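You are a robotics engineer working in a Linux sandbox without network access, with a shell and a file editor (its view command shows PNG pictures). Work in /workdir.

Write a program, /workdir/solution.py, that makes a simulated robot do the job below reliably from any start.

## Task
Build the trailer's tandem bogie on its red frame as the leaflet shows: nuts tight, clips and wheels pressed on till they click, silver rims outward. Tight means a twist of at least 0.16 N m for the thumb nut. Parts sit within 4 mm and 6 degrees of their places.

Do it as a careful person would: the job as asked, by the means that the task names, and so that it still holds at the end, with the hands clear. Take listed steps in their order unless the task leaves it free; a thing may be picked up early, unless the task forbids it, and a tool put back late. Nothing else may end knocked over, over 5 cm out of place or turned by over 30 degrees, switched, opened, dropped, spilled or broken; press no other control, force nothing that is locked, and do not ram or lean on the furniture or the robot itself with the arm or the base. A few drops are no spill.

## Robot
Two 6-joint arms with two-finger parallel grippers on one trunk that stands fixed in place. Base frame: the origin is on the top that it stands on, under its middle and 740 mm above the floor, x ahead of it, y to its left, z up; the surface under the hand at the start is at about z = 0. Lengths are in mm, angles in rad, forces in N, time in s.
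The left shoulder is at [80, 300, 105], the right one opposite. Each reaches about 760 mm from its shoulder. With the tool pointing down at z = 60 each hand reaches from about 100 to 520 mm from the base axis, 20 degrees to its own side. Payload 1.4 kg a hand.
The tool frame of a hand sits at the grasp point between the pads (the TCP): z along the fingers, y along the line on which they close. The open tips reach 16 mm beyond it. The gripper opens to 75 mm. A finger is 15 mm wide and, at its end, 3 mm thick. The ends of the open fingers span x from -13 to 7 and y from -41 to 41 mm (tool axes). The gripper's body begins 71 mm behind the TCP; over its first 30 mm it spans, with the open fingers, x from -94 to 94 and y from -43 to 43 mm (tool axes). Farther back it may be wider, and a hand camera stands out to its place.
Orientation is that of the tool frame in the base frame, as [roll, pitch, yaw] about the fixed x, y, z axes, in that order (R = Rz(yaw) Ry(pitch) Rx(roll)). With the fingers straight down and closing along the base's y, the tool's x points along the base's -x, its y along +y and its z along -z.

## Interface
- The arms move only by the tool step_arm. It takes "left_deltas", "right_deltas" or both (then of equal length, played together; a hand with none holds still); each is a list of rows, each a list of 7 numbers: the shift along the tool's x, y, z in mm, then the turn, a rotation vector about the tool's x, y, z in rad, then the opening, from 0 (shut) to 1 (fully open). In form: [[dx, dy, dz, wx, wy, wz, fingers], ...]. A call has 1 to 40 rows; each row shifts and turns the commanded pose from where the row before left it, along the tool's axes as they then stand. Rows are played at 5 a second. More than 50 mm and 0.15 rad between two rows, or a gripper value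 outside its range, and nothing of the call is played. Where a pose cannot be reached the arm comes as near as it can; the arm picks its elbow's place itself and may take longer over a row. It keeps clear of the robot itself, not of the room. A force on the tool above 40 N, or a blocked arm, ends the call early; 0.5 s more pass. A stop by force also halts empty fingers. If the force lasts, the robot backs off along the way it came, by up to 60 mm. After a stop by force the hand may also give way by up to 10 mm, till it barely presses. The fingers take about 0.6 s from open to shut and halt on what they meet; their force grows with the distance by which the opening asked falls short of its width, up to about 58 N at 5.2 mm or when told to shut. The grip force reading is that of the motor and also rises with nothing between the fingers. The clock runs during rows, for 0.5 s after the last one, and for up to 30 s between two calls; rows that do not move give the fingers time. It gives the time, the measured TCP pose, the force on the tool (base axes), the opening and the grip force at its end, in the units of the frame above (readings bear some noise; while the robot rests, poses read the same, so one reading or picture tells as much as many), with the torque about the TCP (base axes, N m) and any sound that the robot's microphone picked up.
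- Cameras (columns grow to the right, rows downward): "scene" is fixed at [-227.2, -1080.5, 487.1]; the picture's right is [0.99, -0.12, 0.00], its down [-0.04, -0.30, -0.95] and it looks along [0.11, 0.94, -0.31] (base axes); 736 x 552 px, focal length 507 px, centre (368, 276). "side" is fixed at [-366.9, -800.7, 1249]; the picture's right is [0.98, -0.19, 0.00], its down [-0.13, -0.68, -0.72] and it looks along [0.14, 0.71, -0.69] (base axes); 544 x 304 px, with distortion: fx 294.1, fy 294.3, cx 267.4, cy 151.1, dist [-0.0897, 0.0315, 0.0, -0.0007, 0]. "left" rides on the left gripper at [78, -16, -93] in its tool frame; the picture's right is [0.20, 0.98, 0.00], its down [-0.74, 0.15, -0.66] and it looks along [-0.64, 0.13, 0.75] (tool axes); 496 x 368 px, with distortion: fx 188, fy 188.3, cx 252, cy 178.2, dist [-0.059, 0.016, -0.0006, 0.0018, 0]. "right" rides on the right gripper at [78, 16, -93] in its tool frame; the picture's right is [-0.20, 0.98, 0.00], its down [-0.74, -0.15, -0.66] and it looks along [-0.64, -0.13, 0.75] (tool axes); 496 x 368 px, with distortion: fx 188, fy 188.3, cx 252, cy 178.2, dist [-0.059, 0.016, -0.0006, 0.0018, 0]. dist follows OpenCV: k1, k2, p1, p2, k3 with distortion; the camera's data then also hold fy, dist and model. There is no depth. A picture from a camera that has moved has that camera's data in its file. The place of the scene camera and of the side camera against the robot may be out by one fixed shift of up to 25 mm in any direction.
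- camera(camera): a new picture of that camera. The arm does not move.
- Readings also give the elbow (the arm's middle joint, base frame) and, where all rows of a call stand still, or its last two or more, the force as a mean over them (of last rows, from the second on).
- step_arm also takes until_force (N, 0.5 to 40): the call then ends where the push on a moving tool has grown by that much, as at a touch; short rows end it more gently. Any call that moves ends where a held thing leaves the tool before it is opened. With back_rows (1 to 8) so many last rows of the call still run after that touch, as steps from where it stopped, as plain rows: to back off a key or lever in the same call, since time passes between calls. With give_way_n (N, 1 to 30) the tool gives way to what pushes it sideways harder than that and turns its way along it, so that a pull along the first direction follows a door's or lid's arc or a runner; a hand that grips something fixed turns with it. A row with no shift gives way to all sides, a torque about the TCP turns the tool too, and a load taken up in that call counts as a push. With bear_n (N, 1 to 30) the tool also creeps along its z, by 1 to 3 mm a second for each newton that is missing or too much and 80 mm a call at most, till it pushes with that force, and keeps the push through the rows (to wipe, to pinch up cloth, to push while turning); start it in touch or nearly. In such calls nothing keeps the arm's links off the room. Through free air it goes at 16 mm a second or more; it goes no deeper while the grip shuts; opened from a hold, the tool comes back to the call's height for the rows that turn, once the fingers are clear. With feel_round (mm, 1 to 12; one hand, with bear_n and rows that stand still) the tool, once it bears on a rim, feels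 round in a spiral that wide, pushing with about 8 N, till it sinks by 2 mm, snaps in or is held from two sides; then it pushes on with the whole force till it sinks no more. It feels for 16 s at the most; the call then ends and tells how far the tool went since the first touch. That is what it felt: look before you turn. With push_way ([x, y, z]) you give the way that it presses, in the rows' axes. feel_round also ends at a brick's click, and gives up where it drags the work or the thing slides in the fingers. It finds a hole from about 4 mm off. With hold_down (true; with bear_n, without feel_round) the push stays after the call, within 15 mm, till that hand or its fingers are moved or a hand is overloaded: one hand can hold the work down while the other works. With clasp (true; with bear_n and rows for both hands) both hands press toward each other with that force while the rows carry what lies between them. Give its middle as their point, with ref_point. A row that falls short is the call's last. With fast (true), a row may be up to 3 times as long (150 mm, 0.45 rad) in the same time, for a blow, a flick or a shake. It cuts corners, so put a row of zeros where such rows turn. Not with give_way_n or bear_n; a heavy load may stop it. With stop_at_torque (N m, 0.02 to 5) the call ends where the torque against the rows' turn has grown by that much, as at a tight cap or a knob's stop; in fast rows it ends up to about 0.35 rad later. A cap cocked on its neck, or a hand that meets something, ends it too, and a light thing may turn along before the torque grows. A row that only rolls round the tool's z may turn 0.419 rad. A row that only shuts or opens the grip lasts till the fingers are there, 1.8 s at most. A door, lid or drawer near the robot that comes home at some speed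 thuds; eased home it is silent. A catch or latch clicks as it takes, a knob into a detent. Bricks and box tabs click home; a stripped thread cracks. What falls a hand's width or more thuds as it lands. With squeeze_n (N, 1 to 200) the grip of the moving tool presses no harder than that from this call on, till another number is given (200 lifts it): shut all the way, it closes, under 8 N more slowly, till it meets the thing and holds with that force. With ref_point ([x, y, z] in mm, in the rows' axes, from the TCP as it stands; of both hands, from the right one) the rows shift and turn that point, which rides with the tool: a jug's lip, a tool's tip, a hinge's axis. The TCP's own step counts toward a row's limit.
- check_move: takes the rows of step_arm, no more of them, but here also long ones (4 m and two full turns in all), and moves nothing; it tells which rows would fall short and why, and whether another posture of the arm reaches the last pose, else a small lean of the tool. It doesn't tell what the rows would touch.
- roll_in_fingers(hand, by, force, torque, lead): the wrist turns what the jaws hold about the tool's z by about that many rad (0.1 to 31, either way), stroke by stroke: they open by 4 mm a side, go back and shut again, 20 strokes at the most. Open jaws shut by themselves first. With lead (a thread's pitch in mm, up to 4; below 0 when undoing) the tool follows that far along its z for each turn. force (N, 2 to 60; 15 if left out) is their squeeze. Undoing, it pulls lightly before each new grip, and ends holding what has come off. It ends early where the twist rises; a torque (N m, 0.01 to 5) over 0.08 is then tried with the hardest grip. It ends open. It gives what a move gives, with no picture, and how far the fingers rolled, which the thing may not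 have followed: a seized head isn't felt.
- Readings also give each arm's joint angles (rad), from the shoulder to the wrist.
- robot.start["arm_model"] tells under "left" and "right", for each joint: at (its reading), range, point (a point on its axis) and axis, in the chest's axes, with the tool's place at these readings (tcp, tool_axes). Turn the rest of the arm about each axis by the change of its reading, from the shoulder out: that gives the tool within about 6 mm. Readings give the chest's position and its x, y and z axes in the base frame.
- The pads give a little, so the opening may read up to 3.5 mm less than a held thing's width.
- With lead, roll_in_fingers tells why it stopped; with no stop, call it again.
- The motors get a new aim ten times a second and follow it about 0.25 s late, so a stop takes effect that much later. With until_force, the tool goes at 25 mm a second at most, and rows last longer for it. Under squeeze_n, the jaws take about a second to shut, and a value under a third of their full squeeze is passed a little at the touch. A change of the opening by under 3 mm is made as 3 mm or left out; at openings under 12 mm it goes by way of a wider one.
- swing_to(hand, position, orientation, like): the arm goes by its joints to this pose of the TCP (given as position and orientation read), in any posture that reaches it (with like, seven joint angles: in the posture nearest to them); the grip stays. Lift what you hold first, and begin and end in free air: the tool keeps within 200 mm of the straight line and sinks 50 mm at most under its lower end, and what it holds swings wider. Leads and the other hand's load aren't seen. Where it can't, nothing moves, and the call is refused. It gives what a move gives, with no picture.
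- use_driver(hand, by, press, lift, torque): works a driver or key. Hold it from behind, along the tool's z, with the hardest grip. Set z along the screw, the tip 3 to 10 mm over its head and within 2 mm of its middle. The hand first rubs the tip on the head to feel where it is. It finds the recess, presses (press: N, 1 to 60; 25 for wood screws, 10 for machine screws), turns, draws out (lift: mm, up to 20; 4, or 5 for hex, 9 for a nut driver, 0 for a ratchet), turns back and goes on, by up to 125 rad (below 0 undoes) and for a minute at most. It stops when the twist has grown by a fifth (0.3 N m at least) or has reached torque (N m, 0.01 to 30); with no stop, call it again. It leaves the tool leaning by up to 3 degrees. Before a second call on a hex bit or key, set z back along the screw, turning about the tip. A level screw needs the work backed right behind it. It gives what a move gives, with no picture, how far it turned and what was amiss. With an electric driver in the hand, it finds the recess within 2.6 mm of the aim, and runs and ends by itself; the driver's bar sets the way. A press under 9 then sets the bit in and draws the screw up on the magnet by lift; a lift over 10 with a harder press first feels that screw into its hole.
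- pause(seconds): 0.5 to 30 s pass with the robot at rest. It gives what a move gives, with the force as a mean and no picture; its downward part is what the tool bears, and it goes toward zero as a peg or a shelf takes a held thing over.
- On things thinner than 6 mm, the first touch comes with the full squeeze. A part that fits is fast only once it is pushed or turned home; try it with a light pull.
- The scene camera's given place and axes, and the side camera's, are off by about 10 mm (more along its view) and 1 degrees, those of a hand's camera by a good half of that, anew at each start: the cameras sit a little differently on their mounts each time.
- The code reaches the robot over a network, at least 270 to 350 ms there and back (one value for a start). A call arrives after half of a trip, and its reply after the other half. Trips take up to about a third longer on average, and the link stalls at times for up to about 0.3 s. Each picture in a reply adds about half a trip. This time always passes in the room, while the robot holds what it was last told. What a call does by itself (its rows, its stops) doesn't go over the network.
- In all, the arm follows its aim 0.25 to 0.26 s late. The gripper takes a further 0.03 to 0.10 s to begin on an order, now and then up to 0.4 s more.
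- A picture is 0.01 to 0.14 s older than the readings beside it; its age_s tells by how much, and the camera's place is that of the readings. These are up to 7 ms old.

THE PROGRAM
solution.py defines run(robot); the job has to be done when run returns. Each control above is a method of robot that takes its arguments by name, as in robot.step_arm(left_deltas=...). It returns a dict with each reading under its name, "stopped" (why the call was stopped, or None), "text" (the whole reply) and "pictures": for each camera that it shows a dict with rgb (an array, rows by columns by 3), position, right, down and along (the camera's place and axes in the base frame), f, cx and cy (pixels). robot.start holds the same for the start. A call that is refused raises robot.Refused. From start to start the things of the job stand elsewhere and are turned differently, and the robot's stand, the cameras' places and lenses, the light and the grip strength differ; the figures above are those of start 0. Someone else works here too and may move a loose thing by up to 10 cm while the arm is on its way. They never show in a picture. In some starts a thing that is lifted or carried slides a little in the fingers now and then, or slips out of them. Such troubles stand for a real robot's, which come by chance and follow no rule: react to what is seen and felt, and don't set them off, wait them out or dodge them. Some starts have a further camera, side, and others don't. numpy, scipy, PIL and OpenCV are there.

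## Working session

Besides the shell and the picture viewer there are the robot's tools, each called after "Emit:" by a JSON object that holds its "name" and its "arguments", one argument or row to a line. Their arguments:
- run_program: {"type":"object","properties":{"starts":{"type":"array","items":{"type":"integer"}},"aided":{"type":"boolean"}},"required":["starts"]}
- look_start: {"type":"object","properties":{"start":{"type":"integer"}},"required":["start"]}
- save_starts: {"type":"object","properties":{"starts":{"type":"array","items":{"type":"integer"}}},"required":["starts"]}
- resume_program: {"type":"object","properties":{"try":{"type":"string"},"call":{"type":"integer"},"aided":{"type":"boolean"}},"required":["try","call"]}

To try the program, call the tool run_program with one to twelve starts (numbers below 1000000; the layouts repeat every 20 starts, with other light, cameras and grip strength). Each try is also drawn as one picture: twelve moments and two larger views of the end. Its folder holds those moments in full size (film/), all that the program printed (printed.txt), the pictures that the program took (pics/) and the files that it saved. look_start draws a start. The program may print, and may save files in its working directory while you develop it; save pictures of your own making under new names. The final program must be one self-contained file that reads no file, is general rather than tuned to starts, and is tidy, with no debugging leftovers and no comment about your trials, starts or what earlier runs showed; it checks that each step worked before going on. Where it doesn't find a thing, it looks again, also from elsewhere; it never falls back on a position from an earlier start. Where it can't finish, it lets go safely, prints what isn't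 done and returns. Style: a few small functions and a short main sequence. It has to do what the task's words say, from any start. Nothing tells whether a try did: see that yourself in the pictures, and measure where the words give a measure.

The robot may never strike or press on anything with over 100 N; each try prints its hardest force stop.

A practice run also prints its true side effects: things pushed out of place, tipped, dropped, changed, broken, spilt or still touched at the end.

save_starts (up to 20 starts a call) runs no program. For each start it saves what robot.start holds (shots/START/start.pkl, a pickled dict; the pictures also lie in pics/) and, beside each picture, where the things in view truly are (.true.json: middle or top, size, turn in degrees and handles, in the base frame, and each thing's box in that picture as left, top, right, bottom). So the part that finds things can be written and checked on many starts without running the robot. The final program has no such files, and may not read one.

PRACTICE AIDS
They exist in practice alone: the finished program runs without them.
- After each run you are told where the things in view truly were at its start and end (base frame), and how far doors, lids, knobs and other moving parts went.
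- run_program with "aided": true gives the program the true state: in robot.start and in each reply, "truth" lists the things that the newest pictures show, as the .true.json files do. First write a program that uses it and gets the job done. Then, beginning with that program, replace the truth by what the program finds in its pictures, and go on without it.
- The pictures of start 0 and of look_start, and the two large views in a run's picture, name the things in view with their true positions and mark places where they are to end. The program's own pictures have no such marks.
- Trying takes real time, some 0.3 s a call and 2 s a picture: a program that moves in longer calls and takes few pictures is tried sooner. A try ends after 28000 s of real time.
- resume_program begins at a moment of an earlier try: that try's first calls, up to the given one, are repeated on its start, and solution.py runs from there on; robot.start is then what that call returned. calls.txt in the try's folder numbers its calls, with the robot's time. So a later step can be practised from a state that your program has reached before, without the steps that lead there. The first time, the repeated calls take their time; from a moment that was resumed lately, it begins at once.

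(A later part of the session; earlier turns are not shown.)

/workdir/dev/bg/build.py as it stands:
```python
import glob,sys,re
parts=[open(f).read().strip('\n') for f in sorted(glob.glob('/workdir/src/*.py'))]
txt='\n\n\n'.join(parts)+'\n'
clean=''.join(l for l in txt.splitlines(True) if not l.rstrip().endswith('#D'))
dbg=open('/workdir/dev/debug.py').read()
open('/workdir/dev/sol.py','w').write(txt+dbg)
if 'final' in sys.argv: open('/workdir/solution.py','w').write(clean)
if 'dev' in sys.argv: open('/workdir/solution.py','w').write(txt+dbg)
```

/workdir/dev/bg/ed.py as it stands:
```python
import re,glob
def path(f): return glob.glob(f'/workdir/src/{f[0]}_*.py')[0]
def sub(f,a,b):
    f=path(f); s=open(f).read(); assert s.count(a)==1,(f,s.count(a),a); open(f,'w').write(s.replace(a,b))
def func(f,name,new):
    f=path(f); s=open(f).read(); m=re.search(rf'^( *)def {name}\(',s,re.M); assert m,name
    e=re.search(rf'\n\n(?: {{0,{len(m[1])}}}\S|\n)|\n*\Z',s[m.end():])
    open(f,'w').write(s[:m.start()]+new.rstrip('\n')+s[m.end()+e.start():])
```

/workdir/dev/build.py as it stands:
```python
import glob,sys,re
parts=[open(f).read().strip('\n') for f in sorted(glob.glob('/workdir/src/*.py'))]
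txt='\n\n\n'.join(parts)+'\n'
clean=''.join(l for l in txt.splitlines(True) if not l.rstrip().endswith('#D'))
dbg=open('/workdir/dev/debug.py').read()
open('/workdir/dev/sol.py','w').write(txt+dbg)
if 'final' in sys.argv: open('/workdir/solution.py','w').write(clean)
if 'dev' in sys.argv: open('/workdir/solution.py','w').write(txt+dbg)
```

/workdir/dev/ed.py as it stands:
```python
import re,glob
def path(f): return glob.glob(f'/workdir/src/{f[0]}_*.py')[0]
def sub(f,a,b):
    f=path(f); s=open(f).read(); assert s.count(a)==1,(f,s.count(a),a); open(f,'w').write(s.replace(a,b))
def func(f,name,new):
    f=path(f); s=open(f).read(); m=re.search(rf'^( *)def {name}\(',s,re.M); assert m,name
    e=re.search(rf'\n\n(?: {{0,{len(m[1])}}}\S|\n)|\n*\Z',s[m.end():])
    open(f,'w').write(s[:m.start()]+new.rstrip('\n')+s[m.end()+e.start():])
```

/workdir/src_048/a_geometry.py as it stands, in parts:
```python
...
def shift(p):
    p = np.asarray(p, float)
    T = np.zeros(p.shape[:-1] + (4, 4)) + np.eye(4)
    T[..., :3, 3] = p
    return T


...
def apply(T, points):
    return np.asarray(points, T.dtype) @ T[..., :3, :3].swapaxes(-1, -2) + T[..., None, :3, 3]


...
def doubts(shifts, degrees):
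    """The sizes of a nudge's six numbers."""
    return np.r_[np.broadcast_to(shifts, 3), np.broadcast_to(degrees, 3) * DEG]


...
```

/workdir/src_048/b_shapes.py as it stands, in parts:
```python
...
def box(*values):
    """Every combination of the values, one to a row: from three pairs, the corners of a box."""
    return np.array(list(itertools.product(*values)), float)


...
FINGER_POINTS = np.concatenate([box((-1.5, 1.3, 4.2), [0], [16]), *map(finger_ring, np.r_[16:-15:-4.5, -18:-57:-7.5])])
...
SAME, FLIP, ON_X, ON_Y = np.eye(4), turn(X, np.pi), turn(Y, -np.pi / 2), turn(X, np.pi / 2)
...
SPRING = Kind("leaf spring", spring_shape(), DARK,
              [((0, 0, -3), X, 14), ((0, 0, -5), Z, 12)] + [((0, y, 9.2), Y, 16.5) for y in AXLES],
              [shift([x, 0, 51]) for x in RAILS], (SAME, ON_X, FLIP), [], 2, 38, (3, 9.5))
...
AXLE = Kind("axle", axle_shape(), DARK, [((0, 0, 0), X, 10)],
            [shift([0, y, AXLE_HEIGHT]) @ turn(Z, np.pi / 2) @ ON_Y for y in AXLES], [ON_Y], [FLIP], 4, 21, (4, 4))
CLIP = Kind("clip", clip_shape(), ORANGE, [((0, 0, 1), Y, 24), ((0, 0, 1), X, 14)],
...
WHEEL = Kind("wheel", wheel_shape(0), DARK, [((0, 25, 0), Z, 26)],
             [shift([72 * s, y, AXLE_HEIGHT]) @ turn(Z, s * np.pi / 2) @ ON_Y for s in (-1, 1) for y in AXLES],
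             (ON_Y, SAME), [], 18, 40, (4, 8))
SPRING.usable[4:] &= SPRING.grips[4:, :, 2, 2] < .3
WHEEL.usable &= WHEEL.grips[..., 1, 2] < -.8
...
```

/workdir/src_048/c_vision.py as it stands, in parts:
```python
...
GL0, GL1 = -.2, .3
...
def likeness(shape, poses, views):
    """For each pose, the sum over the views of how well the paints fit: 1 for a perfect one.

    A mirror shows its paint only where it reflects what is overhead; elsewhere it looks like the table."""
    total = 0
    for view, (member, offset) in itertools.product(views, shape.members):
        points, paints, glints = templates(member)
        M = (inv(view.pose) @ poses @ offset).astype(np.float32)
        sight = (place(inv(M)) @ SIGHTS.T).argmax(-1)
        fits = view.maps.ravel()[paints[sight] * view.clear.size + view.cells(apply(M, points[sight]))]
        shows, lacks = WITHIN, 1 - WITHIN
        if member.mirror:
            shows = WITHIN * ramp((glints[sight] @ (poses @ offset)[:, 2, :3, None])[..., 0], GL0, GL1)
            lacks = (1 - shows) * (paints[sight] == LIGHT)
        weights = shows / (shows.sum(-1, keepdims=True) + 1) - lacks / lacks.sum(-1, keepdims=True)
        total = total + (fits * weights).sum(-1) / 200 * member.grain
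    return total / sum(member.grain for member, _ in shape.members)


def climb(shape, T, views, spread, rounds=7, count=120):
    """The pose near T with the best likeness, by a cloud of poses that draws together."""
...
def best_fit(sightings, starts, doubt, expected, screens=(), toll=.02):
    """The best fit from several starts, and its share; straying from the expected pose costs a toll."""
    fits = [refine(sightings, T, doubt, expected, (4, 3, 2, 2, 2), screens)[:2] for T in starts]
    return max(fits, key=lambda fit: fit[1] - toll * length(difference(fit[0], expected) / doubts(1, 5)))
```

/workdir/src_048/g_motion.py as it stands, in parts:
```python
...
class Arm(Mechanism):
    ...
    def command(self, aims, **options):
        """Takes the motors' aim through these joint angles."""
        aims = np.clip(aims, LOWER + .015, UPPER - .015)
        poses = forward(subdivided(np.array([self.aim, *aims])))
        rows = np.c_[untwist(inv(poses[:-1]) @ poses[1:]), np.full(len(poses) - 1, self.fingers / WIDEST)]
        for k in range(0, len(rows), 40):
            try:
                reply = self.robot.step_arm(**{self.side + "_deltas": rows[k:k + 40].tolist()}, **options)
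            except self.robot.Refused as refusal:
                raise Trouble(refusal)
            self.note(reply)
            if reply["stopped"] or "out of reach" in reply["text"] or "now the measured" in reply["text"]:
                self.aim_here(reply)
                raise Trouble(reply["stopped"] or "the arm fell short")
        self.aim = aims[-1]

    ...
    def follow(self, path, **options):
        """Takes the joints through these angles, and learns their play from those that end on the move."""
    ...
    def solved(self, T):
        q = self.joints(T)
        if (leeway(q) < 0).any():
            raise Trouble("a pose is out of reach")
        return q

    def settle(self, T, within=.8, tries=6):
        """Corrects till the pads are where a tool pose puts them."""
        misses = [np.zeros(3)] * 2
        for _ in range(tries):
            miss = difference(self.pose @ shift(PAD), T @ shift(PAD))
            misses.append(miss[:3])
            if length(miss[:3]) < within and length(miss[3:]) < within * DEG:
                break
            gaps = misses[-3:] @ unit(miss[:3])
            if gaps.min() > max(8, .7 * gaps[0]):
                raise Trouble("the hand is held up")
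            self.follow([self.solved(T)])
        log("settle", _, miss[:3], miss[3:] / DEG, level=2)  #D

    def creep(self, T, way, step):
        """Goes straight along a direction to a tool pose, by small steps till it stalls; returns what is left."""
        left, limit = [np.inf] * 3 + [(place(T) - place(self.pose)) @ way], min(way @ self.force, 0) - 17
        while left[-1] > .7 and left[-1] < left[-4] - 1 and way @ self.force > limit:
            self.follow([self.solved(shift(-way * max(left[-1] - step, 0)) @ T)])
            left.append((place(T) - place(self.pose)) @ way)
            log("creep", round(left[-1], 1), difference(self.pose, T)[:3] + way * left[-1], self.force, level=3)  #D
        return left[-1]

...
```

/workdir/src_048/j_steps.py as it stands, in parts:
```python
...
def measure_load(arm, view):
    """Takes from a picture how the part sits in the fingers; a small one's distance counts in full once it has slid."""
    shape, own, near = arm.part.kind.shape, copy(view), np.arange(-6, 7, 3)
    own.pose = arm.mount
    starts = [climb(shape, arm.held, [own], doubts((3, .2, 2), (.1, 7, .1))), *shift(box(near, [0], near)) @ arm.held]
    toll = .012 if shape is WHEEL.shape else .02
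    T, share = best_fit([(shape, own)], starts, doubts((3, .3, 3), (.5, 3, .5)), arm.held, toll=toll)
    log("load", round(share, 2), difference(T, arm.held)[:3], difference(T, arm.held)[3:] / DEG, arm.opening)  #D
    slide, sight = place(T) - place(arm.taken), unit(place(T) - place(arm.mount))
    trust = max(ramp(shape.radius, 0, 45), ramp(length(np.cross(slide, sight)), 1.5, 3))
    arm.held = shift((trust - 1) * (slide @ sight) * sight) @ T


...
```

View /workdir/dev/v.png

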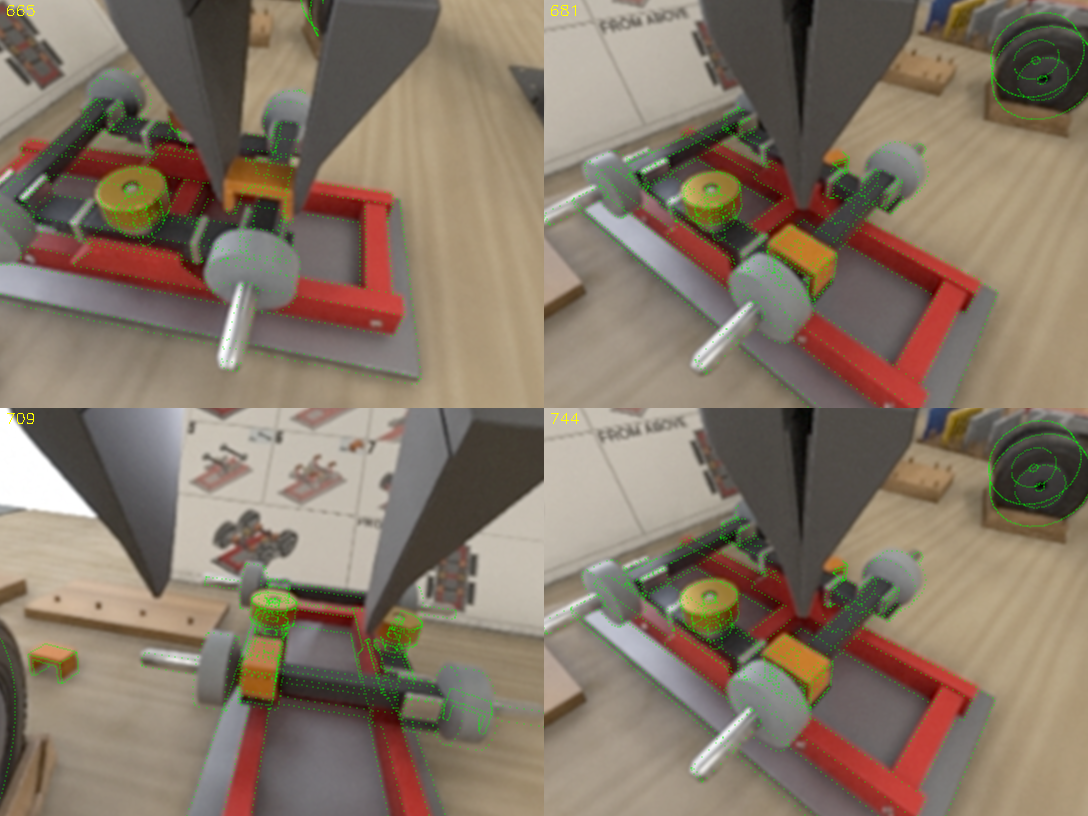

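```bash
cd /workdir; cat src/a_geometry.py; sed -n 1,89p src/b_shapes.py
```

```text
"""Builds the trailer's tandem bogie: springs, washers, thumb nuts, axles, clips, wheels.

Both hand cameras survey the table and calibrate the arms on the red frame. Every part is
found by fitting its shape to pictures, gripped in a way that both its pick and its seat allow
(by way of a free spot on the table if need be), put on, and checked in a picture.
Lengths are in mm, angles in rad; a pose is a 4 x 4 matrix, and most functions take stacks.
"""
import itertools
from collections import namedtuple
from contextlib import contextmanager, suppress
from copy import copy
from functools import cache

import cv2
import numpy as np
from scipy.ndimage import gaussian_filter1d
from scipy.optimize import least_squares, linear_sum_assignment
from scipy.spatial import ConvexHull
from scipy.spatial.transform import Rotation

RNG = np.random.default_rng(0)
DEG = np.pi / 180
X, Y, Z = np.eye(3)


# ---------------------------------------------------------------- poses and kinematics

def shift(p):
    p = np.asarray(p, float)
    T = np.zeros(p.shape[:-1] + (4, 4)) + np.eye(4)
    T[..., :3, 3] = p
    return T


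def twist(x):
    """The pose of a shift and a rotation vector, given as six numbers."""
    x = np.asarray(x, float)
    T = shift(x[..., :3])
    T[..., :3, :3] = Rotation.from_rotvec(x[..., 3:].reshape(-1, 3)).as_matrix().reshape(x.shape[:-1] + (3, 3))
    return T


def untwist(T):
    w = Rotation.from_matrix(T[..., :3, :3].reshape(-1, 3, 3)).as_rotvec()
    return np.concatenate([T[..., :3, 3], w.reshape(T.shape[:-2] + (3,))], -1)


def turn(axis, angle):
    """The turn about X, Y or Z."""
    k = int(np.argmax(axis))
    i, j = (k + 1) % 3, (k + 2) % 3
    T = np.zeros(np.shape(angle) + (4, 4)) + np.eye(4)
    T[..., i, i] = T[..., j, j] = np.cos(angle)
    T[..., j, i] = np.sin(angle)
    T[..., i, j] = -T[..., j, i]
    return T


def inv(T):
    out = np.zeros(T.shape) + np.eye(4)
    out[..., :3, :3] = T[..., :3, :3].swapaxes(-1, -2)
    out[..., :3, 3:] = -out[..., :3, :3] @ T[..., :3, 3:]
    return out


def apply(T, points):
    return np.asarray(points, T.dtype) @ T[..., :3, :3].swapaxes(-1, -2) + T[..., None, :3, 3]


def place(T):
    return T[..., :3, 3]


def lying(x, y, yaw, z=0):
    return shift(np.stack(np.broadcast_arrays(x, y, z), -1)) @ turn(Z, yaw)


def heading(v):
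    return np.arctan2(v[1], v[0])


def nudge(T, x):
    """A pose shifted, and turned about its own origin, by six numbers in the outer frame's axes."""
    return shift(place(T)) @ twist(x) @ shift(-place(T)) @ T


def difference(A, B):
    """The nudge that takes the pose B to A."""
    return np.concatenate([place(A) - place(B), untwist(A @ inv(B))[..., 3:]], -1)


def doubts(shifts, degrees):
    """The sizes of a nudge's six numbers."""
    return np.r_[np.broadcast_to(shifts, 3), np.broadcast_to(degrees, 3) * DEG]


def length(v):
    return np.linalg.norm(v, axis=-1)


def unit(v):
    return v / (length(v)[..., None] + 1e-12)


def to_segment(points, a, b):
    along = (((points - a) * (b - a)).sum(-1) / ((b - a) ** 2).sum(-1)).clip(0, 1)
    return length(points - a - along[..., None] * (b - a))


JOINT_AXES = Z, Y, Y, Y, X, Z
LINKS = shift([[0, 0, 0], [20, 0, 0], [0, 0, 264], [-60, 0, 245], [0, 0, 74], [0, 0, 0]])
TOOL = shift([44, 0, 166.3])
LOWER = np.array([-2.5, -1.536, .4, -1.536, -1.536, -2.059])
UPPER = np.array([2.5, 2.059, 3.054, 1.536, 1.536, 2.059])


def chain(q):
    """The poses of the six joints and of the tool, from the shoulder."""
    poses = [np.eye(4)]
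    for k, axis in enumerate(JOINT_AXES):
        poses.append(poses[-1] @ LINKS[k] @ turn(axis, q[..., k]))
    return poses[1:] + [poses[-1] @ TOOL]


def forward(q):
    return chain(q)[-1]


def inverse(T):
    """The joint angles for a tool pose given from the shoulder; beyond their limits where it is out of reach."""
    wrist = place(T @ inv(TOOL))
    pan = np.arctan2(wrist[..., 1], wrist[..., 0])
    M = turn(Z, -pan) @ T
    roll, pitch = -np.arcsin(np.clip(M[..., 1, 2], -1, 1)), np.arctan2(M[..., 0, 2], M[..., 2, 2]) % (2 * np.pi)
    M = turn(X, -roll) @ turn(Y, -pitch) @ M
    out, up = length(wrist[..., :2]) - 20 - 74 * np.sin(pitch), wrist[..., 2] - 74 * np.cos(pitch)
    upper, fore = 264, np.hypot(60, 245)
    cosine = (out ** 2 + up ** 2 - upper ** 2 - fore ** 2) / (2 * upper * fore)
    bend = np.arccos(np.clip(cosine, -1, 1))
    lift = np.arctan2(out, up) - np.arctan2(fore * np.sin(bend), upper + fore * np.cos(bend))
    elbow = bend + np.arctan2(60, 245)
    return np.stack([pan, lift, elbow, pitch - lift - elbow, roll, np.arctan2(M[..., 1, 0], M[..., 0, 0])], -1)


def leeway(q):
    """How far the joints are from their nearest limit; negative where out of reach."""
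    return np.minimum(q - LOWER, UPPER - q).min(-1)
# ---------------------------------------------------------------- shapes

RED, DARK, GREY, LIGHT, BRASS, ORANGE, ANY, GROOVE = range(8)


def box(*values):
    """Every combination of the values, one to a row: from three pairs, the corners of a box."""
    return np.array(list(itertools.product(*values)), float)


def lathe(*rings, sides=32):
    """The corners of a round body about z, from its (radius, z) rings."""
    a = np.arange(sides) * 2 * np.pi / sides
    return np.concatenate([np.c_[r * np.cos(a), r * np.sin(a), 0 * a + z] for r, z in rings])


class Shape:
    """A body of convex (corners, paint) solids, with points along its edges and on its faces."""

    def __init__(self, *solids, mirror=False):
        self.members, self.mirror = [(self, np.eye(4))], mirror
        self.hulls = [ConvexHull(corners) for corners, _ in solids]
        self.paints = np.array([paint for _, paint in solids])
        planes = [np.unique(hull.equations.round(5), axis=0) for hull in self.hulls]
        self.planes = np.array([np.resize(p, (max(map(len, planes)), 4)) for p in planes], np.float32)
        self.corners = np.concatenate([hull.points for hull in self.hulls])
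        self.radius = length(self.corners).max()
        self.grain = np.sqrt(sum(hull.area for hull in self.hulls) / 500)
        self.edges = self.edge_points(np.clip(self.radius / 25, 1.5, 3))

    def outside(self, points, owner):
        """Which points of the owners' surfaces are neither buried in another solid nor a mere seam."""
        gap = (self.planes[..., :3] @ points.T.astype(np.float32) + self.planes[..., 3:]).max(1)
        gap[owner, np.arange(len(owner))] = 1
        return (gap > np.where(self.paints[:, None] == self.paints[owner], .02, -.02)).all(0)

    def edge_points(self, step):
        """Rows of: point, direction times length, the normals of the two faces, paint."""
        rows = []
        for k, hull in enumerate(self.hulls):
            for f, j in np.argwhere(hull.neighbors > np.arange(len(hull.neighbors))[:, None]):
                first, second = hull.equations[[f, hull.neighbors[f, j]], :3]
                if first @ second < .9999:
                    a, b = hull.points[np.delete(hull.simplices[f], j)]
                    n = max(1, round(length(b - a) / step))
                    rows += [[*(a + (b - a) * (i + .5) / n), *(b - a) / n, *first, *second, k] for i in range(n)]
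        rows = np.array(rows)
        rows = rows[self.outside(rows[:, :3], rows[:, 12].astype(int))]
        rows[:, 12] = self.paints[rows[:, 12].astype(int)]
        return rows

    @cache
    def skin(self, count=9000):
        """Points spread over the faces, their paints and their normals."""
        triangles = np.concatenate([hull.points[hull.simplices] for hull in self.hulls])
        owner = np.repeat(np.arange(len(self.hulls)), [len(hull.simplices) for hull in self.hulls])
        area = np.cumsum(length(np.cross(triangles[:, 1] - triangles[:, 0], triangles[:, 2] - triangles[:, 0])))
        k = np.arange(count) + .5
        which = np.searchsorted(area, k / count * area[-1])
        a, b = np.sqrt(k * .7548777 % 1), k * .5698403 % 1
        points = (np.c_[1 - a, a * (1 - b), a * b][..., None] * triangles[which]).sum(1)
        keep = self.outside(points, owner[which])
        normals = np.concatenate([hull.equations[:, :3] for hull in self.hulls])
        return points[keep], self.paints[owner[which][keep]], normals[which][keep]

    def depth(self, points):
        """How deep points lie within the body; negative outside."""
        gaps = self.planes[..., :3] @ points.reshape(-1, 3).T.astype(np.float32) + self.planes[..., 3:]
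        return -gaps.max(1).min(0).reshape(points.shape[:-1])

    def hides(self, eye, points, slack=.15):
        """Which points the body hides from the eye."""
        hidden = to_segment(np.zeros(3), eye, points) < self.radius + 3
        points = points[hidden]
        gap = self.planes[..., :3] @ points.T.astype(np.float32) + self.planes[..., 3:] + np.float32(slack)
        slope = self.planes[..., :3] @ (eye - points).T.astype(np.float32)
        entering = slope < -1e-4
        t = -gap / np.where(entering, slope, np.maximum(slope, 1e-4))
        hidden[hidden] = (np.where(entering, t, 0).max(1).clip(0) < np.where(entering, 1, t).min(1)).any(0)
        return hidden


class Assembly:
    """Shapes at fixed poses to one another, to be fitted as one."""

    def __init__(self, members):
        self.members = members
        self.edges = np.concatenate([shape.edges for shape, _ in members])
        poses = np.concatenate([np.broadcast_to(T, (len(shape.edges), 4, 4)) for shape, T in members])
```

```bash
cd /workdir; sed -n 1,95p src/c_vision.py; cat src/d_calibration.py src/f_heights.py
```

```text
# ---------------------------------------------------------------- pictures and shape fitting

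def ramp(x, low, high):
    return np.clip((x - low) / (high - low), 0, 1)


def sample(image, uv, kind=cv2.INTER_CUBIC):
    return cv2.remap(image, uv.astype(np.float32), None, kind)


class View:
    """An undistorted picture of a hand camera, with how much each pixel looks like each paint."""
    SIZE = 544, 408

    def __init__(self, arm, picture, q, opening):
        self.arm, self.q, self.opening = arm, q, round(opening, 1)
        self.f, self.centre = picture["f"], np.array(self.SIZE) / 2
        K = [[self.f, 0, picture["cx"] - .5], [0, picture.get("fy", self.f), picture["cy"] - .5], [0, 0, 1]]
        plain = [[self.f, 0, self.centre[0]], [0, self.f, self.centre[1]], [0, 0, 1]]
        uv = cv2.initUndistortRectifyMap(np.array(K), np.array(picture.get("dist", np.zeros(5)), float), None,
                                         np.array(plain), self.SIZE, cv2.CV_32FC2)[0]
        self.rgb = sample(np.ascontiguousarray(picture["rgb"]), uv)
        self.inside = ((uv > 2) & (uv < np.array(picture["rgb"].shape[1::-1]) - 3)).all(-1)
        self.inside[[0, -1]] = self.inside[:, [0, -1]] = False
        self.develop()

    def develop(self):
        """Takes over the arm's calibration."""
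        self.pose = self.arm.tool(self.q) @ self.arm.mount
        bodies = [hull.points for hull in hand_shape(self.opening).hulls] + GRIPPER_BODY
        self.clear = self.inside & ~self.cover([apply(inv(self.arm.mount), body) for body in bodies], 2)
        self.read_paints()

    def cover(self, bodies, grow):
        """The pixels behind convex bodies that are given in the camera's frame."""
        mask = np.zeros(self.SIZE[::-1], np.uint8)
        for corners in bodies:
            cv2.fillConvexPoly(mask, cv2.convexHull(self.pixels(corners).round().astype(np.int32)), 1)
        return cv2.dilate(mask, np.ones((2 * grow + 1,) * 2)) > 0

    def read_paints(self):
        """Maps from -100 (unlike a paint) to 100, and of how tan the wood is; 0 where the picture doesn't tell."""
        log = np.log(cv2.GaussianBlur(self.rgb, (0, 0), .7).astype(np.float32) + 6)
        tones = np.stack([log[..., 1], log[..., 0] - log[..., 1], log[..., 1] - log[..., 2]])
        wood = self.clear & (abs(tones[1] - .17) < .13) & (abs(tones[2] - .34) < .2)
        if wood.sum() > 5000:
            self.arm.wood.append(np.median(tones[:, wood], 1))
        usual = np.r_[self.arm.wood[-1][0], np.median(self.arm.wood, 0)[1:] - [.14, .25]].astype(np.float32)
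        light, warm, yellow = tones - usual[:, None, None]
        tan, hue = (warm + yellow) / 2, warm / yellow.clip(.1)
        grey = ramp(tan, .14, .06)
        hole = ramp(cv2.morphologyEx(light, cv2.MORPH_BLACKHAT, np.ones((13, 13))), .4, .8) * ramp(light, -.2, -.6)
        dark = np.max([grey * ramp(light, -.15, -.45), ramp(light, -1, -1.4) * ramp(tan, .35, .2), hole], 0)
        maps = np.stack([ramp(warm, .45, .75) * ramp(hue, 1.8, 2.8),
                         dark,
                         grey,
                         grey * ramp(light, -.6, -.3),
                         ramp(yellow, .5, .8) * ramp(hue, .52, .42),
                         ramp(warm, .35, .5) * ramp(yellow, .45, .65) * ramp(hue, .42, .52)])
        self.maps = (maps * 200 - 100).astype(np.int8) * self.clear
        self.tan = np.where(self.clear & (tan > .11) & (tan < .45) & (light > -1.1), tan * 500, 0).astype(np.uint8)

    def pixels(self, points):
        """Where points given in the camera's frame show."""
        return points[..., :2] * (self.f / np.maximum(points[..., 2:], 5)) + self.centre.astype(points.dtype)

    def cells(self, points):
        """The flat indices of those pixels; the picture's border for what is out of view."""
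        u, v = np.moveaxis((self.pixels(points) + .5).astype(np.int32), -1, 0)
        return v.clip(0, self.SIZE[1] - 1) * self.SIZE[0] + u.clip(0, self.SIZE[0] - 1)


GRIPPER_BODY = [box((-75, -12), (-46, 46), (-150, -54))]


def sphere_points(n):
    z = 1 - (2 * np.arange(n) + 1) / n
    a = np.arange(n) * np.pi * (3 - 5 ** .5)
    return np.c_[np.sqrt(1 - z * z) * np.cos(a), np.sqrt(1 - z * z) * np.sin(a), z]


SIGHTS = sphere_points(400)
INNER, OUTER = 130, 70
WITHIN = (np.arange(INNER + OUTER) < INNER).astype(np.float32)
GL0, GL1 = -.2, .3


@cache
def templates(shape):
    """For each line of sight: points that show the shape's paints, then points just around it; and what they mirror."""
    points, paints, normals = shape.skin()
    paints = np.where(shape.mirror & (paints == ANY), LIGHT, paints)
    cell = shape.grain / 2
    size = int(2 * shape.radius / cell) + 12
    out = []
# ---------------------------------------------------------------- calibration

class Trouble(Exception):
    """A step didn't work."""


class NoRoom(Trouble):
    """The hand can't get to where it is needed."""


class Mechanism:
    """Where an arm and its camera truly are, for the joint angles that its readings mean."""

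    def __init__(self, side):
        self.side, self.sign = side, 1 if side == "left" else -1
        self.shoulder = shift([60, 300 * self.sign, 105])
        self.mount = shift([78, -16 * self.sign, -93]) @ turn(Z, (90 - 11.7 * self.sign) * DEG) @ turn(X, -41.08 * DEG)
        self.pan, self.tips, self.wood = None, None, [np.array([4.8, .14, .25])]
        self.adjust(np.zeros(12))

    def adjust(self, errors):
        """Takes the errors of the six joints' zeros and of the shoulder's pose."""
        self.errors, self.base = errors, self.shoulder @ twist(errors[6:])

    def tool(self, q):
        return self.base @ forward(q + self.errors[:6])

    def joints(self, T):
        return inverse(inv(self.base) @ T) - self.errors[:6]

    def read_joints(self, reply):
        """The joint angles as the motors read them, and less the play of the first joint and the sag of the wrist."""
        T = shift(reply[self.side + "_position"])
        T[:3, :3] = Rotation.from_euler("xyz", reply[self.side + "_orientation"]).as_matrix()
        q = inverse(inv(self.shoulder) @ T)
        self.pan = q[0] if self.pan is None else np.clip(self.pan, q[0] - .11 * DEG, q[0] + .11 * DEG)
        pitch = q[1:4].sum()
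        sag = np.array([0, 0, .65 * np.sin(pitch), .3 * np.sin(q[4]) * np.cos(pitch), 0]) * DEG
        return q, np.r_[self.pan, q[1:] + sag]


def measure_fingers(arm, views):
    """Takes the camera's mount from how it sees the fingers."""
    for view in views:
        view.pose, view.clear = np.eye(4), view.inside
        view.read_paints()
    sightings = [(hand_shape(view.opening), view) for view in views]
    starts = shift(box(*[np.arange(-10, 11, 5)] * 2, np.arange(-24, 25, 8))) @ inv(arm.mount)
    T = max((refine(sightings[1:5], T, doubts(20, .1), reaches=(8, 8, 5, 3)) for T in starts), key=lambda fit: fit[1])[0]
    for size in (1, 1, 1, 1, .5, .5):
        starts = [T, *nudge(T, RNG.standard_normal((14, 6)) * doubts((2, 2, 5), .8) * size)]
        T, share, H = max((refine(sightings, T, doubts(20, 1), reaches=(5, 3, 2, 2)) for T in starts), key=lambda fit: fit[1])
    log("fingers", arm.side, round(share, 2), untwist(inv(arm.mount) @ inv(T)) / doubts(1, 1))  #D
    arm.tips, arm.mount = (T, whitener(H * .05, doubts(.1, .05))), inv(T)
    for view in views:
        view.develop()


def whitener(H, floor):
    """Scales a pose's error by how well a fit with these normal equations, or at best the floor, knows it."""
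    spread = np.linalg.inv(H + np.eye(6) * 1e-6) * 1.5 + np.diag(np.square(floor))
    return np.linalg.inv(np.linalg.cholesky(spread))


def solve_arms(arms, fits, poses):
    """Adjusts the arms and their cameras until their fits of some things agree; returns the things' poses.

    The first thing lies flat on the table."""
    nominal = [Mechanism(arm.side).mount for arm in arms]
    limits = np.concatenate([*[np.full(6, 2.5 * DEG), doubts(6, .8), doubts((5, 5, 9), .8)] * 2, doubts((99, 99, .01), (.001, .001, 30)),
                             *[doubts((15, 15, 8), (2, 2, 10))] * (len(poses) - 1)])
    groups = [[np.array(column) for column in zip(*[(view.q, view.pose, k, T, whitener(H, doubts(.3, .1)))
                                                    for view, k, T, H in fits if view.arm is arm])] for arm in arms]

    def residuals(x):
        out, things = [x / limits], nudge(poses, x[36:].reshape(-1, 6))
        for arm, own, mount, group in zip(arms, x[:36].reshape(2, 18), nominal, groups):
            arm.adjust(own[:12])
            arm.mount = mount @ twist(own[12:])
            out.append(arm.tips[1] @ difference(inv(arm.mount), arm.tips[0]))
            if group:
                q, camera, k, T, W = group
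                miss = (W @ difference(camera @ inv(arm.tool(q) @ arm.mount) @ things[k], T)[..., None])[..., 0]
                out.append((miss / (1 + (miss ** 2).sum(1, keepdims=True) / 15) ** .35).ravel())
        return np.concatenate(out)

    start = [np.r_[arm.errors, untwist(inv(mount) @ arm.mount)] for arm, mount in zip(arms, nominal)]
    x = least_squares(residuals, np.concatenate(start + [np.zeros(6 * len(poses))]), x_scale=limits, max_nfev=25).x
    residuals(x)
    return nudge(poses, x[36:].reshape(-1, 6))


def find_frame(views):
    """The frame's rough pose on the table."""
    x, y, yaw = box(np.arange(130, 540, 15), np.arange(-240, 200, 15), np.arange(0, 180, 12) * DEG).T
    poses = lying(x, y, yaw)
    best = np.argsort(-likeness(FRAME, poses, views[::2]))[:3]
    found = np.array([climb(FRAME, T, views, doubts((10, 10, 0), (0, 0, 6)), 4, 64) for T in poses[best]])
    return found[likeness(FRAME, found, views).argmax()]


def calibrate(arms, views, things, spreads):
    """Calibrates both arms from their views of (shape, pose) things, by ever smaller steps; returns the poses."""
    shapes, poses = [shape for shape, _ in things], np.array([T for _, T in things])
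    for spread in spreads:
        fits = []
        for view, (k, shape) in itertools.product(views, enumerate(shapes)):
            if k and length(place(view.pose) - place(poses[k])) > 200 + 4 * shape.radius:
                continue
            T = climb(shape, poses[k], [view], spread, 9) if spread.any() else poses[k]
            T, share, H = refine([(shape, view)], T, doubts(10, 3), reaches=(5, 4, 3, 2, 2))
            if share > .4 and likeness(shape, T[None], [view])[0] > (.35 if k else .15):
                fits.append((view, k, T, H))
        if len(fits) < 8:
            raise Trouble("the frame isn't to be seen")
        poses = solve_arms(arms, fits, poses)
        log("calibrated", len(fits), [arm.errors[:6] / DEG for arm in arms])  #D
        for view in views:
            view.develop()
    return poses
# ---------------------------------------------------------------- what stands in the way

MAP_CORNER, MAP_SIZE = np.array([-200, -720]), (1000, 1440)
LEVELS = np.array([0, 6, 12, 20, 28, 40, 55, 75, 100, 130, 170, 255], np.uint8)
BOARD = 10
CLEARANCE = 14


def carve(views):
    """A map of heights by the millimetre: the lowest level through which the views see wood, or a board's."""
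    ground = np.dstack([np.moveaxis(np.mgrid[2:MAP_SIZE[0]:4, 2:MAP_SIZE[1]:4], 0, -1) + MAP_CORNER,
                        np.zeros(np.array(MAP_SIZE) // 4)]).astype(np.float32)
    votes, voters = np.zeros((2,) + LEVELS.shape + ground.shape[:2])
    votes[-1], tan = 2, 0
    for view in views:
        wood = cv2.erode(view.tan, np.ones((3, 3))).ravel()
        for k in np.flatnonzero(LEVELS < place(view.pose)[2] - 40):
            seen = apply((inv(view.pose) @ shift(LEVELS[k] * Z)).astype(np.float32), ground)
            cells = view.cells(seen)
            near = view.clear.ravel()[cells] & (seen[..., 2] > 20) & ((seen ** 2).sum(-1) < 520 ** 2)
            voters[k] += near
            votes[k] += near & (wood[cells] > 0)
            tan = tan + wood[cells] * near * float(k == 1)
    tan = (tan / votes[1].clip(1)).astype(np.uint8)
    boards = (cv2.medianBlur(tan, 3) > cv2.medianBlur(np.maximum(tan, 85), 51) + 18.) * np.uint8(BOARD)
    boards = cv2.morphologyEx(boards, cv2.MORPH_OPEN, np.ones((7, 7)))
    heights = np.maximum(LEVELS[(votes >= np.maximum(2, .4 * voters)).argmax(0)], boards)
    return cv2.resize(cv2.medianBlur(heights, 3), MAP_SIZE[::-1], interpolation=cv2.INTER_NEAREST)


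def open_up(heights):
    """What shows no wood is the robot's foot in front, the floor at the left, and the leaning leaflet at the back."""
    front = heights[:110 - MAP_CORNER[0]]
    front[front > 40] = 40
    bare = (heights[100 - MAP_CORNER[0]:600 - MAP_CORNER[0]] == 0).mean(0) > .5
    heights[:, np.flatnonzero(bare).max(initial=1100) - 12:] = 0
    back = heights[470 - MAP_CORNER[0]:, -340 - MAP_CORNER[1]:340 - MAP_CORNER[1]]
    tall = cv2.morphologyEx((back > 90).astype(np.uint8), cv2.MORPH_CLOSE, np.ones((5, 61)))
    depth = np.maximum.accumulate(cv2.morphologyEx(tall, cv2.MORPH_OPEN, np.ones((5, 61)))).cumsum(0)
    back[depth > 0] = (8 + 2.1 * depth[depth > 0]).clip(0, 255)


def stamp(things):
    """The map of the heights of (shape, pose) pairs."""
    heights = np.zeros(MAP_SIZE, np.uint8)
    solids = [apply(T, hull.points) for shape, T in things for hull in shape.hulls]
    for corners in sorted(solids, key=lambda corners: corners[:, 2].max()):
        rim = cv2.convexHull(((corners[:, :2] - MAP_CORNER)[:, ::-1] * 16).astype(np.int32))
        cv2.fillConvexPoly(heights, rim, round(np.clip(corners[:, 2].max(), 1, 255)), shift=4)
    return heights


def widened(heights, by):
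    return cv2.dilate(heights, np.ones((2 * by + 1,) * 2))


def above(heights, points):
    """How far each point lies above a map."""
    i, j = np.moveaxis((points[..., :2] + (.5 - MAP_CORNER).astype(points.dtype)).astype(np.int32), -1, 0)
    return points[..., 2] - heights[i.clip(0, MAP_SIZE[0] - 1), j.clip(0, MAP_SIZE[1] - 1)]


class Room:
    """The heights of the known things, bare and with a wide berth, and of everything with a small and a wide margin."""

    def __init__(self, terrain, things):
        self.known = stamp(things)
        self.near = widened(np.maximum(terrain, self.known), 2)
        self.wide = widened(self.near, 10)
        self.berth = np.maximum(self.wide, widened(self.known, 32))

    def crowding(self, tools, opening):
        """By how much the fingers must stay above these tool poses, and what the closeness of things costs."""
        tools = tools.astype(np.float32)
        fingers = apply(tools, np.concatenate([finger_points(opening), finger_points(opening + CLEARANCE)], -2))
        lift = (1 - above(self.known, fingers)).max(-1).clip(0)
        close = (-above(self.near, fingers).min(-1) - lift).clip(0)
        body = apply(tools, BODY_POINTS)
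        known, near, wide = (above(heights, body).min(-1) + lift for heights in (self.known, self.near, self.wide))
        cost = close / 2.5 + (12 - wide).clip(0, 36) / 4 - near.clip(None, 0) / 1.5
        return lift, np.where((known > 3) & (near > -25), cost, np.inf)
```

```bash
cd /workdir; grep -h "stroke True" runs/048_start*/log.txt | cut -c1-110; grep -h -i "crack" runs/04*_start*/log.txt | head -3
```

```text
[379] stroke True True 10 22.4 22.4 [0.02, 0.02, -0.04] [-0.2, -0.6, 0.1] [ 0.5 -0.4  0.6]
[532] stroke True True 4 22.4 22.4 [0.03, -0.1, 0.02] [-1.7, -1.3, 0.4] [-0.3 -0.5 -0.6]
[425] stroke True True 8 23.2 23.2 [-0.05, -0.15, 0.05] [-0.3, -0.6, -0.4] [-0.3 -0.5 -0.7]
[589] stroke True True 10 22.8 22.7 [0.12, 0.01, 0.09] [-0.6, 0.1, -0.3] [-0.4 -0.9 -0.7]
[542] stroke True True 15 23.0 22.1 [0.07, -0.17, -0.01] [0.2, 0.4, 0.3] [-0.8  0.5 -0.2]
[710] stroke True True 9 23.0 22.4 [-0.05, 0.03, -0.03] [0.3, 0.1, 0.0] [ 1.5 -0.9 -0.3]
[399] stroke True True 4 23.7 23.7 [0.0, 0.03, 0.0] [0.1, -0.3, 0.5] [ 0.  -0.3 -0.1]
[565] stroke True True 37 23.7 22.0 [-0.02, 0.0, 0.06] [0.9, -0.2, -0.5] [-0.9  2.4 -0. ]
[364] stroke True True 16 23.8 23.8 [-0.07, 0.09, -0.02] [0.5, 0.2, -1.0] [ 0.4 -0.7 -0.1]
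[520] stroke True True 26 23.8 21.9 [-0.01, 0.01, -0.02] [0.7, 0.6, 0.3] [-0.2  1.3 -0.4]
[453] stroke True True 12 23.4 22.0 [0.15, -0.07, 0.03] [0.3, -0.2, 0.5] [-0.9  0.4 -0.3]
[602] stroke True True 9 22.4 22.4 [0.25, -0.22, 0.06] [-0.1, -0.8, 0.0] [ 0.5 -0.6 -0.2]
[531] stroke True True 3 22.4 22.4 [0.09, -0.21, 0.06] [-0.3, -0.5, 0.1] [-0.2  0.1 -0.3]
[790] stroke True True 20 23.5 21.9 [-0.02, 0.09, 0.05] [0.7, 0.7, 0.5] [ 0.5  0.3 -0. ]
[646] stroke True True 7 22.4 22.4 [-0.08, 0.04, -0.01] [1.3, 1.1, 0.4] [ 0.6 -0.6 -0.5]
[884] stroke True True 8 22.8 22.1 [-0.21, -0.16, -0.05] [-0.2, 0.3, -0.8] [ 0.6  0.4 -0.2]
[394] stroke True True 4 23.6 23.6 [-0.06, -0.05, 0.02] [-0.2, -0.2, 0.5] [-0.2  0.3 -0.2]
[550] stroke True True 6 23.6 23.6 [-0.12, -0.07, 0.0] [-0.2, 0.7, -0.2] [-0.6  0.3 -0.1]
[372] stroke True True 18 23.1 22.0 [0.02, 0.01, 0.04] [0.4, -0.2, -0.2] [ 1.3 -1.2 -0.3]
[543] stroke True True 18 22.4 22.0 [0.08, -0.16, 0.01] [-0.1, -0.7, -0.2] [-0.   0.  -0.6]
```

```bash
cd /workdir/dev; cat > /tmp/e.py <<'E'
from ed import *
# troubles at the top
sub('d','''class Trouble(Exception):
    """A step didn't work."""


class NoRoom(Trouble):
    """The hand can't get to where it is needed."""


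''','')
sub('a','''X, Y, Z = np.eye(3)

''','''X, Y, Z = np.eye(3)


class Trouble(Exception):
    """A step didn't work."""


class NoRoom(Trouble):
    """No pose of the hand will do for a step."""


class Short(Trouble):
    """The arm couldn't go all the way."""

''')
sub('g','''raise Trouble(reply["stopped"] or "the arm fell short")''','''raise Trouble(reply["stopped"]) if reply["stopped"] else Short("the arm fell short")''')
sub('g','''            self.follow([self.solved(T)])
''','''            with suppress(Short):
                self.follow([self.solved(T)])
''')
sub('g','''            self.follow([self.solved(shift(-way * max(left[-1] - step, 0)) @ T)])
''','''            with suppress(Short):
                self.follow([self.solved(shift(-way * max(left[-1] - step, 0)) @ T)])
''')
# axle
sub('b','[FLIP], 4, 21, (4, 4))','[FLIP], 4, 21, (4, 8.5))')
sub('j','''    starts = [climb(shape, arm.held, [own], doubts((3, .2, 2), (.1, 7, .1))), *shift(box(near, [0], near)) @ arm.held]
    toll = .012 if shape is WHEEL.shape else .02
    T, share = best_fit([(shape, own)], starts, doubts((3, .3, 3), (.5, 3, .5)), arm.held, toll=toll)
''','''    swing, toll = .6 if shape is AXLE.shape else 3, .012 if shape is WHEEL.shape else .02
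    starts = [climb(shape, arm.held, [own], doubts((3, .2, 2), (.1, 2.3 * swing, .1)))]
    starts += list(shift(box(near, [0], near)) @ arm.held)
    T, share = best_fit([(shape, own)], starts, doubts((3, .3, 3), (.5, swing, .5)), arm.held, toll=toll)
''')
# fork grip
sub('b','((0, y, 9.2), Y, 16.5)','((0, y, 10.7), Y, 16.5)')
sub('b','SPRING.usable[4:] &= SPRING.grips[4:, :, 2, 2] < .3','SPRING.usable[4:] &= apply(SPRING.grips[4:], FINGER_POINTS)[..., 2].min(-1) > 3.3')
sub('c','GL0, GL1 = -.2, .3\n','')
sub('c','GL0, GL1)','-.2, .3)')
E
cat > /tmp/t.py <<'E'
from lab import *
g=SPRING.grips[4]
for k in range(36):
    if abs(g[k,2,2])<1.1: print(k, round(g[k,2,2],2), SPRING.usable[4,k], apply(g[k],FINGER_POINTS)[:,2].min().round(1), end=' | ')
E
PYTHONPATH=.:$PYTHONPATH python /tmp/t.py; echo; echo; PYTHONPATH=.:$PYTHONPATH python /tmp/e.py; python build.py; PYTHONPATH=.:$PYTHONPATH python /tmp/t.py
```

```text
0 1.0 False -58.3 | 1 0.98 False -58.3 | 2 0.94 False -56.3 | 3 0.87 False -52.3 | 4 0.77 False -46.4 | 5 0.64 False -38.8 | 6 0.5 False -29.7 | 7 0.34 False -19.5 | 8 0.17 True -8.4 | 9 0.0 True 3.2 | 10 -0.17 True 2.6 | 11 -0.34 True 2.2 | 12 -0.5 True 2.0 | 13 -0.64 True 2.0 | 14 -0.77 True 2.3 | 15 -0.87 True 2.7 | 16 -0.94 True 3.4 | 17 -0.98 True 4.2 | 18 -1.0 True 5.2 | 19 -0.98 True 4.3 | 20 -0.94 True 3.6 | 21 -0.87 True 3.0 | 22 -0.77 True 2.7 | 23 -0.64 True -15.6 | 24 -0.5 False -34.2 | 25 -0.34 False -51.4 | 26 -0.17 False -66.8 | 27 -0.0 False -79.9 | 28 0.17 False -90.2 | 29 0.34 False -97.6 | 30 0.5 False -101.7 | 31 0.64 False -102.4 | 32 0.77 False -99.8 | 33 0.87 False -93.8 | 34 0.94 False -84.7 | 35 0.98 False -72.7 | 

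0 1.0 False -56.8 | 1 0.98 False -56.8 | 2 0.94 False -54.8 | 3 0.87 False -50.8 | 4 0.77 False -44.9 | 5 0.64 False -37.3 | 6 0.5 False -28.2 | 7 0.34 False -18.0 | 8 0.17 False -6.9 | 9 0.0 True 4.7 | 10 -0.17 True 4.1 | 11 -0.34 True 3.7 | 12 -0.5 True 3.5 | 13 -0.64 True 3.5 | 14 -0.77 True 3.8 | 15 -0.87 True 4.2 | 16 -0.94 True 4.9 | 17 -0.98 True 5.7 | 18 -1.0 True 6.7 | 19 -0.98 True 5.8 | 20 -0.94 True 5.1 | 21 -0.87 True 4.5 | 22 -0.77 True 4.2 | 23 -0.64 False -14.1 | 24 -0.5 False -32.7 | 25 -0.34 False -49.9 | 26 -0.17 False -65.3 | 27 -0.0 False -78.4 | 28 0.17 False -88.7 | 29 0.34 False -96.1 | 30 0.5 False -100.2 | 31 0.64 False -100.9 | 32 0.77 False -98.3 | 33 0.87 False -92.3 | 34 0.94 False -83.2 | 35 0.98 False -71.2 | 
```

```bash
cd /workdir/src; wc -l *; cd /workdir/dev; python build.py; awk 'length>120' sol.py | wc -l; cat build.py
```

```text
   159 a_geometry.py
   229 b_shapes.py
   220 c_vision.py
   112 d_calibration.py
   212 e_finding.py
    81 f_heights.py
   213 g_motion.py
   173 h_bench.py
   289 i_planning.py
   587 j_steps.py
  2275 total
47
import glob,sys,re
parts=[open(f).read().strip('\n') for f in sorted(glob.glob('/workdir/src/*.py'))]
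txt='\n\n\n'.join(parts)+'\n'
clean=''.join(l for l in txt.splitlines(True) if not l.rstrip().endswith('#D'))
dbg=open('/workdir/dev/debug.py').read()
open('/workdir/dev/sol.py','w').write(txt+dbg)
if 'final' in sys.argv: open('/workdir/solution.py','w').write(clean)
if 'dev' in sys.argv: open('/workdir/solution.py','w').write(txt+dbg)
```

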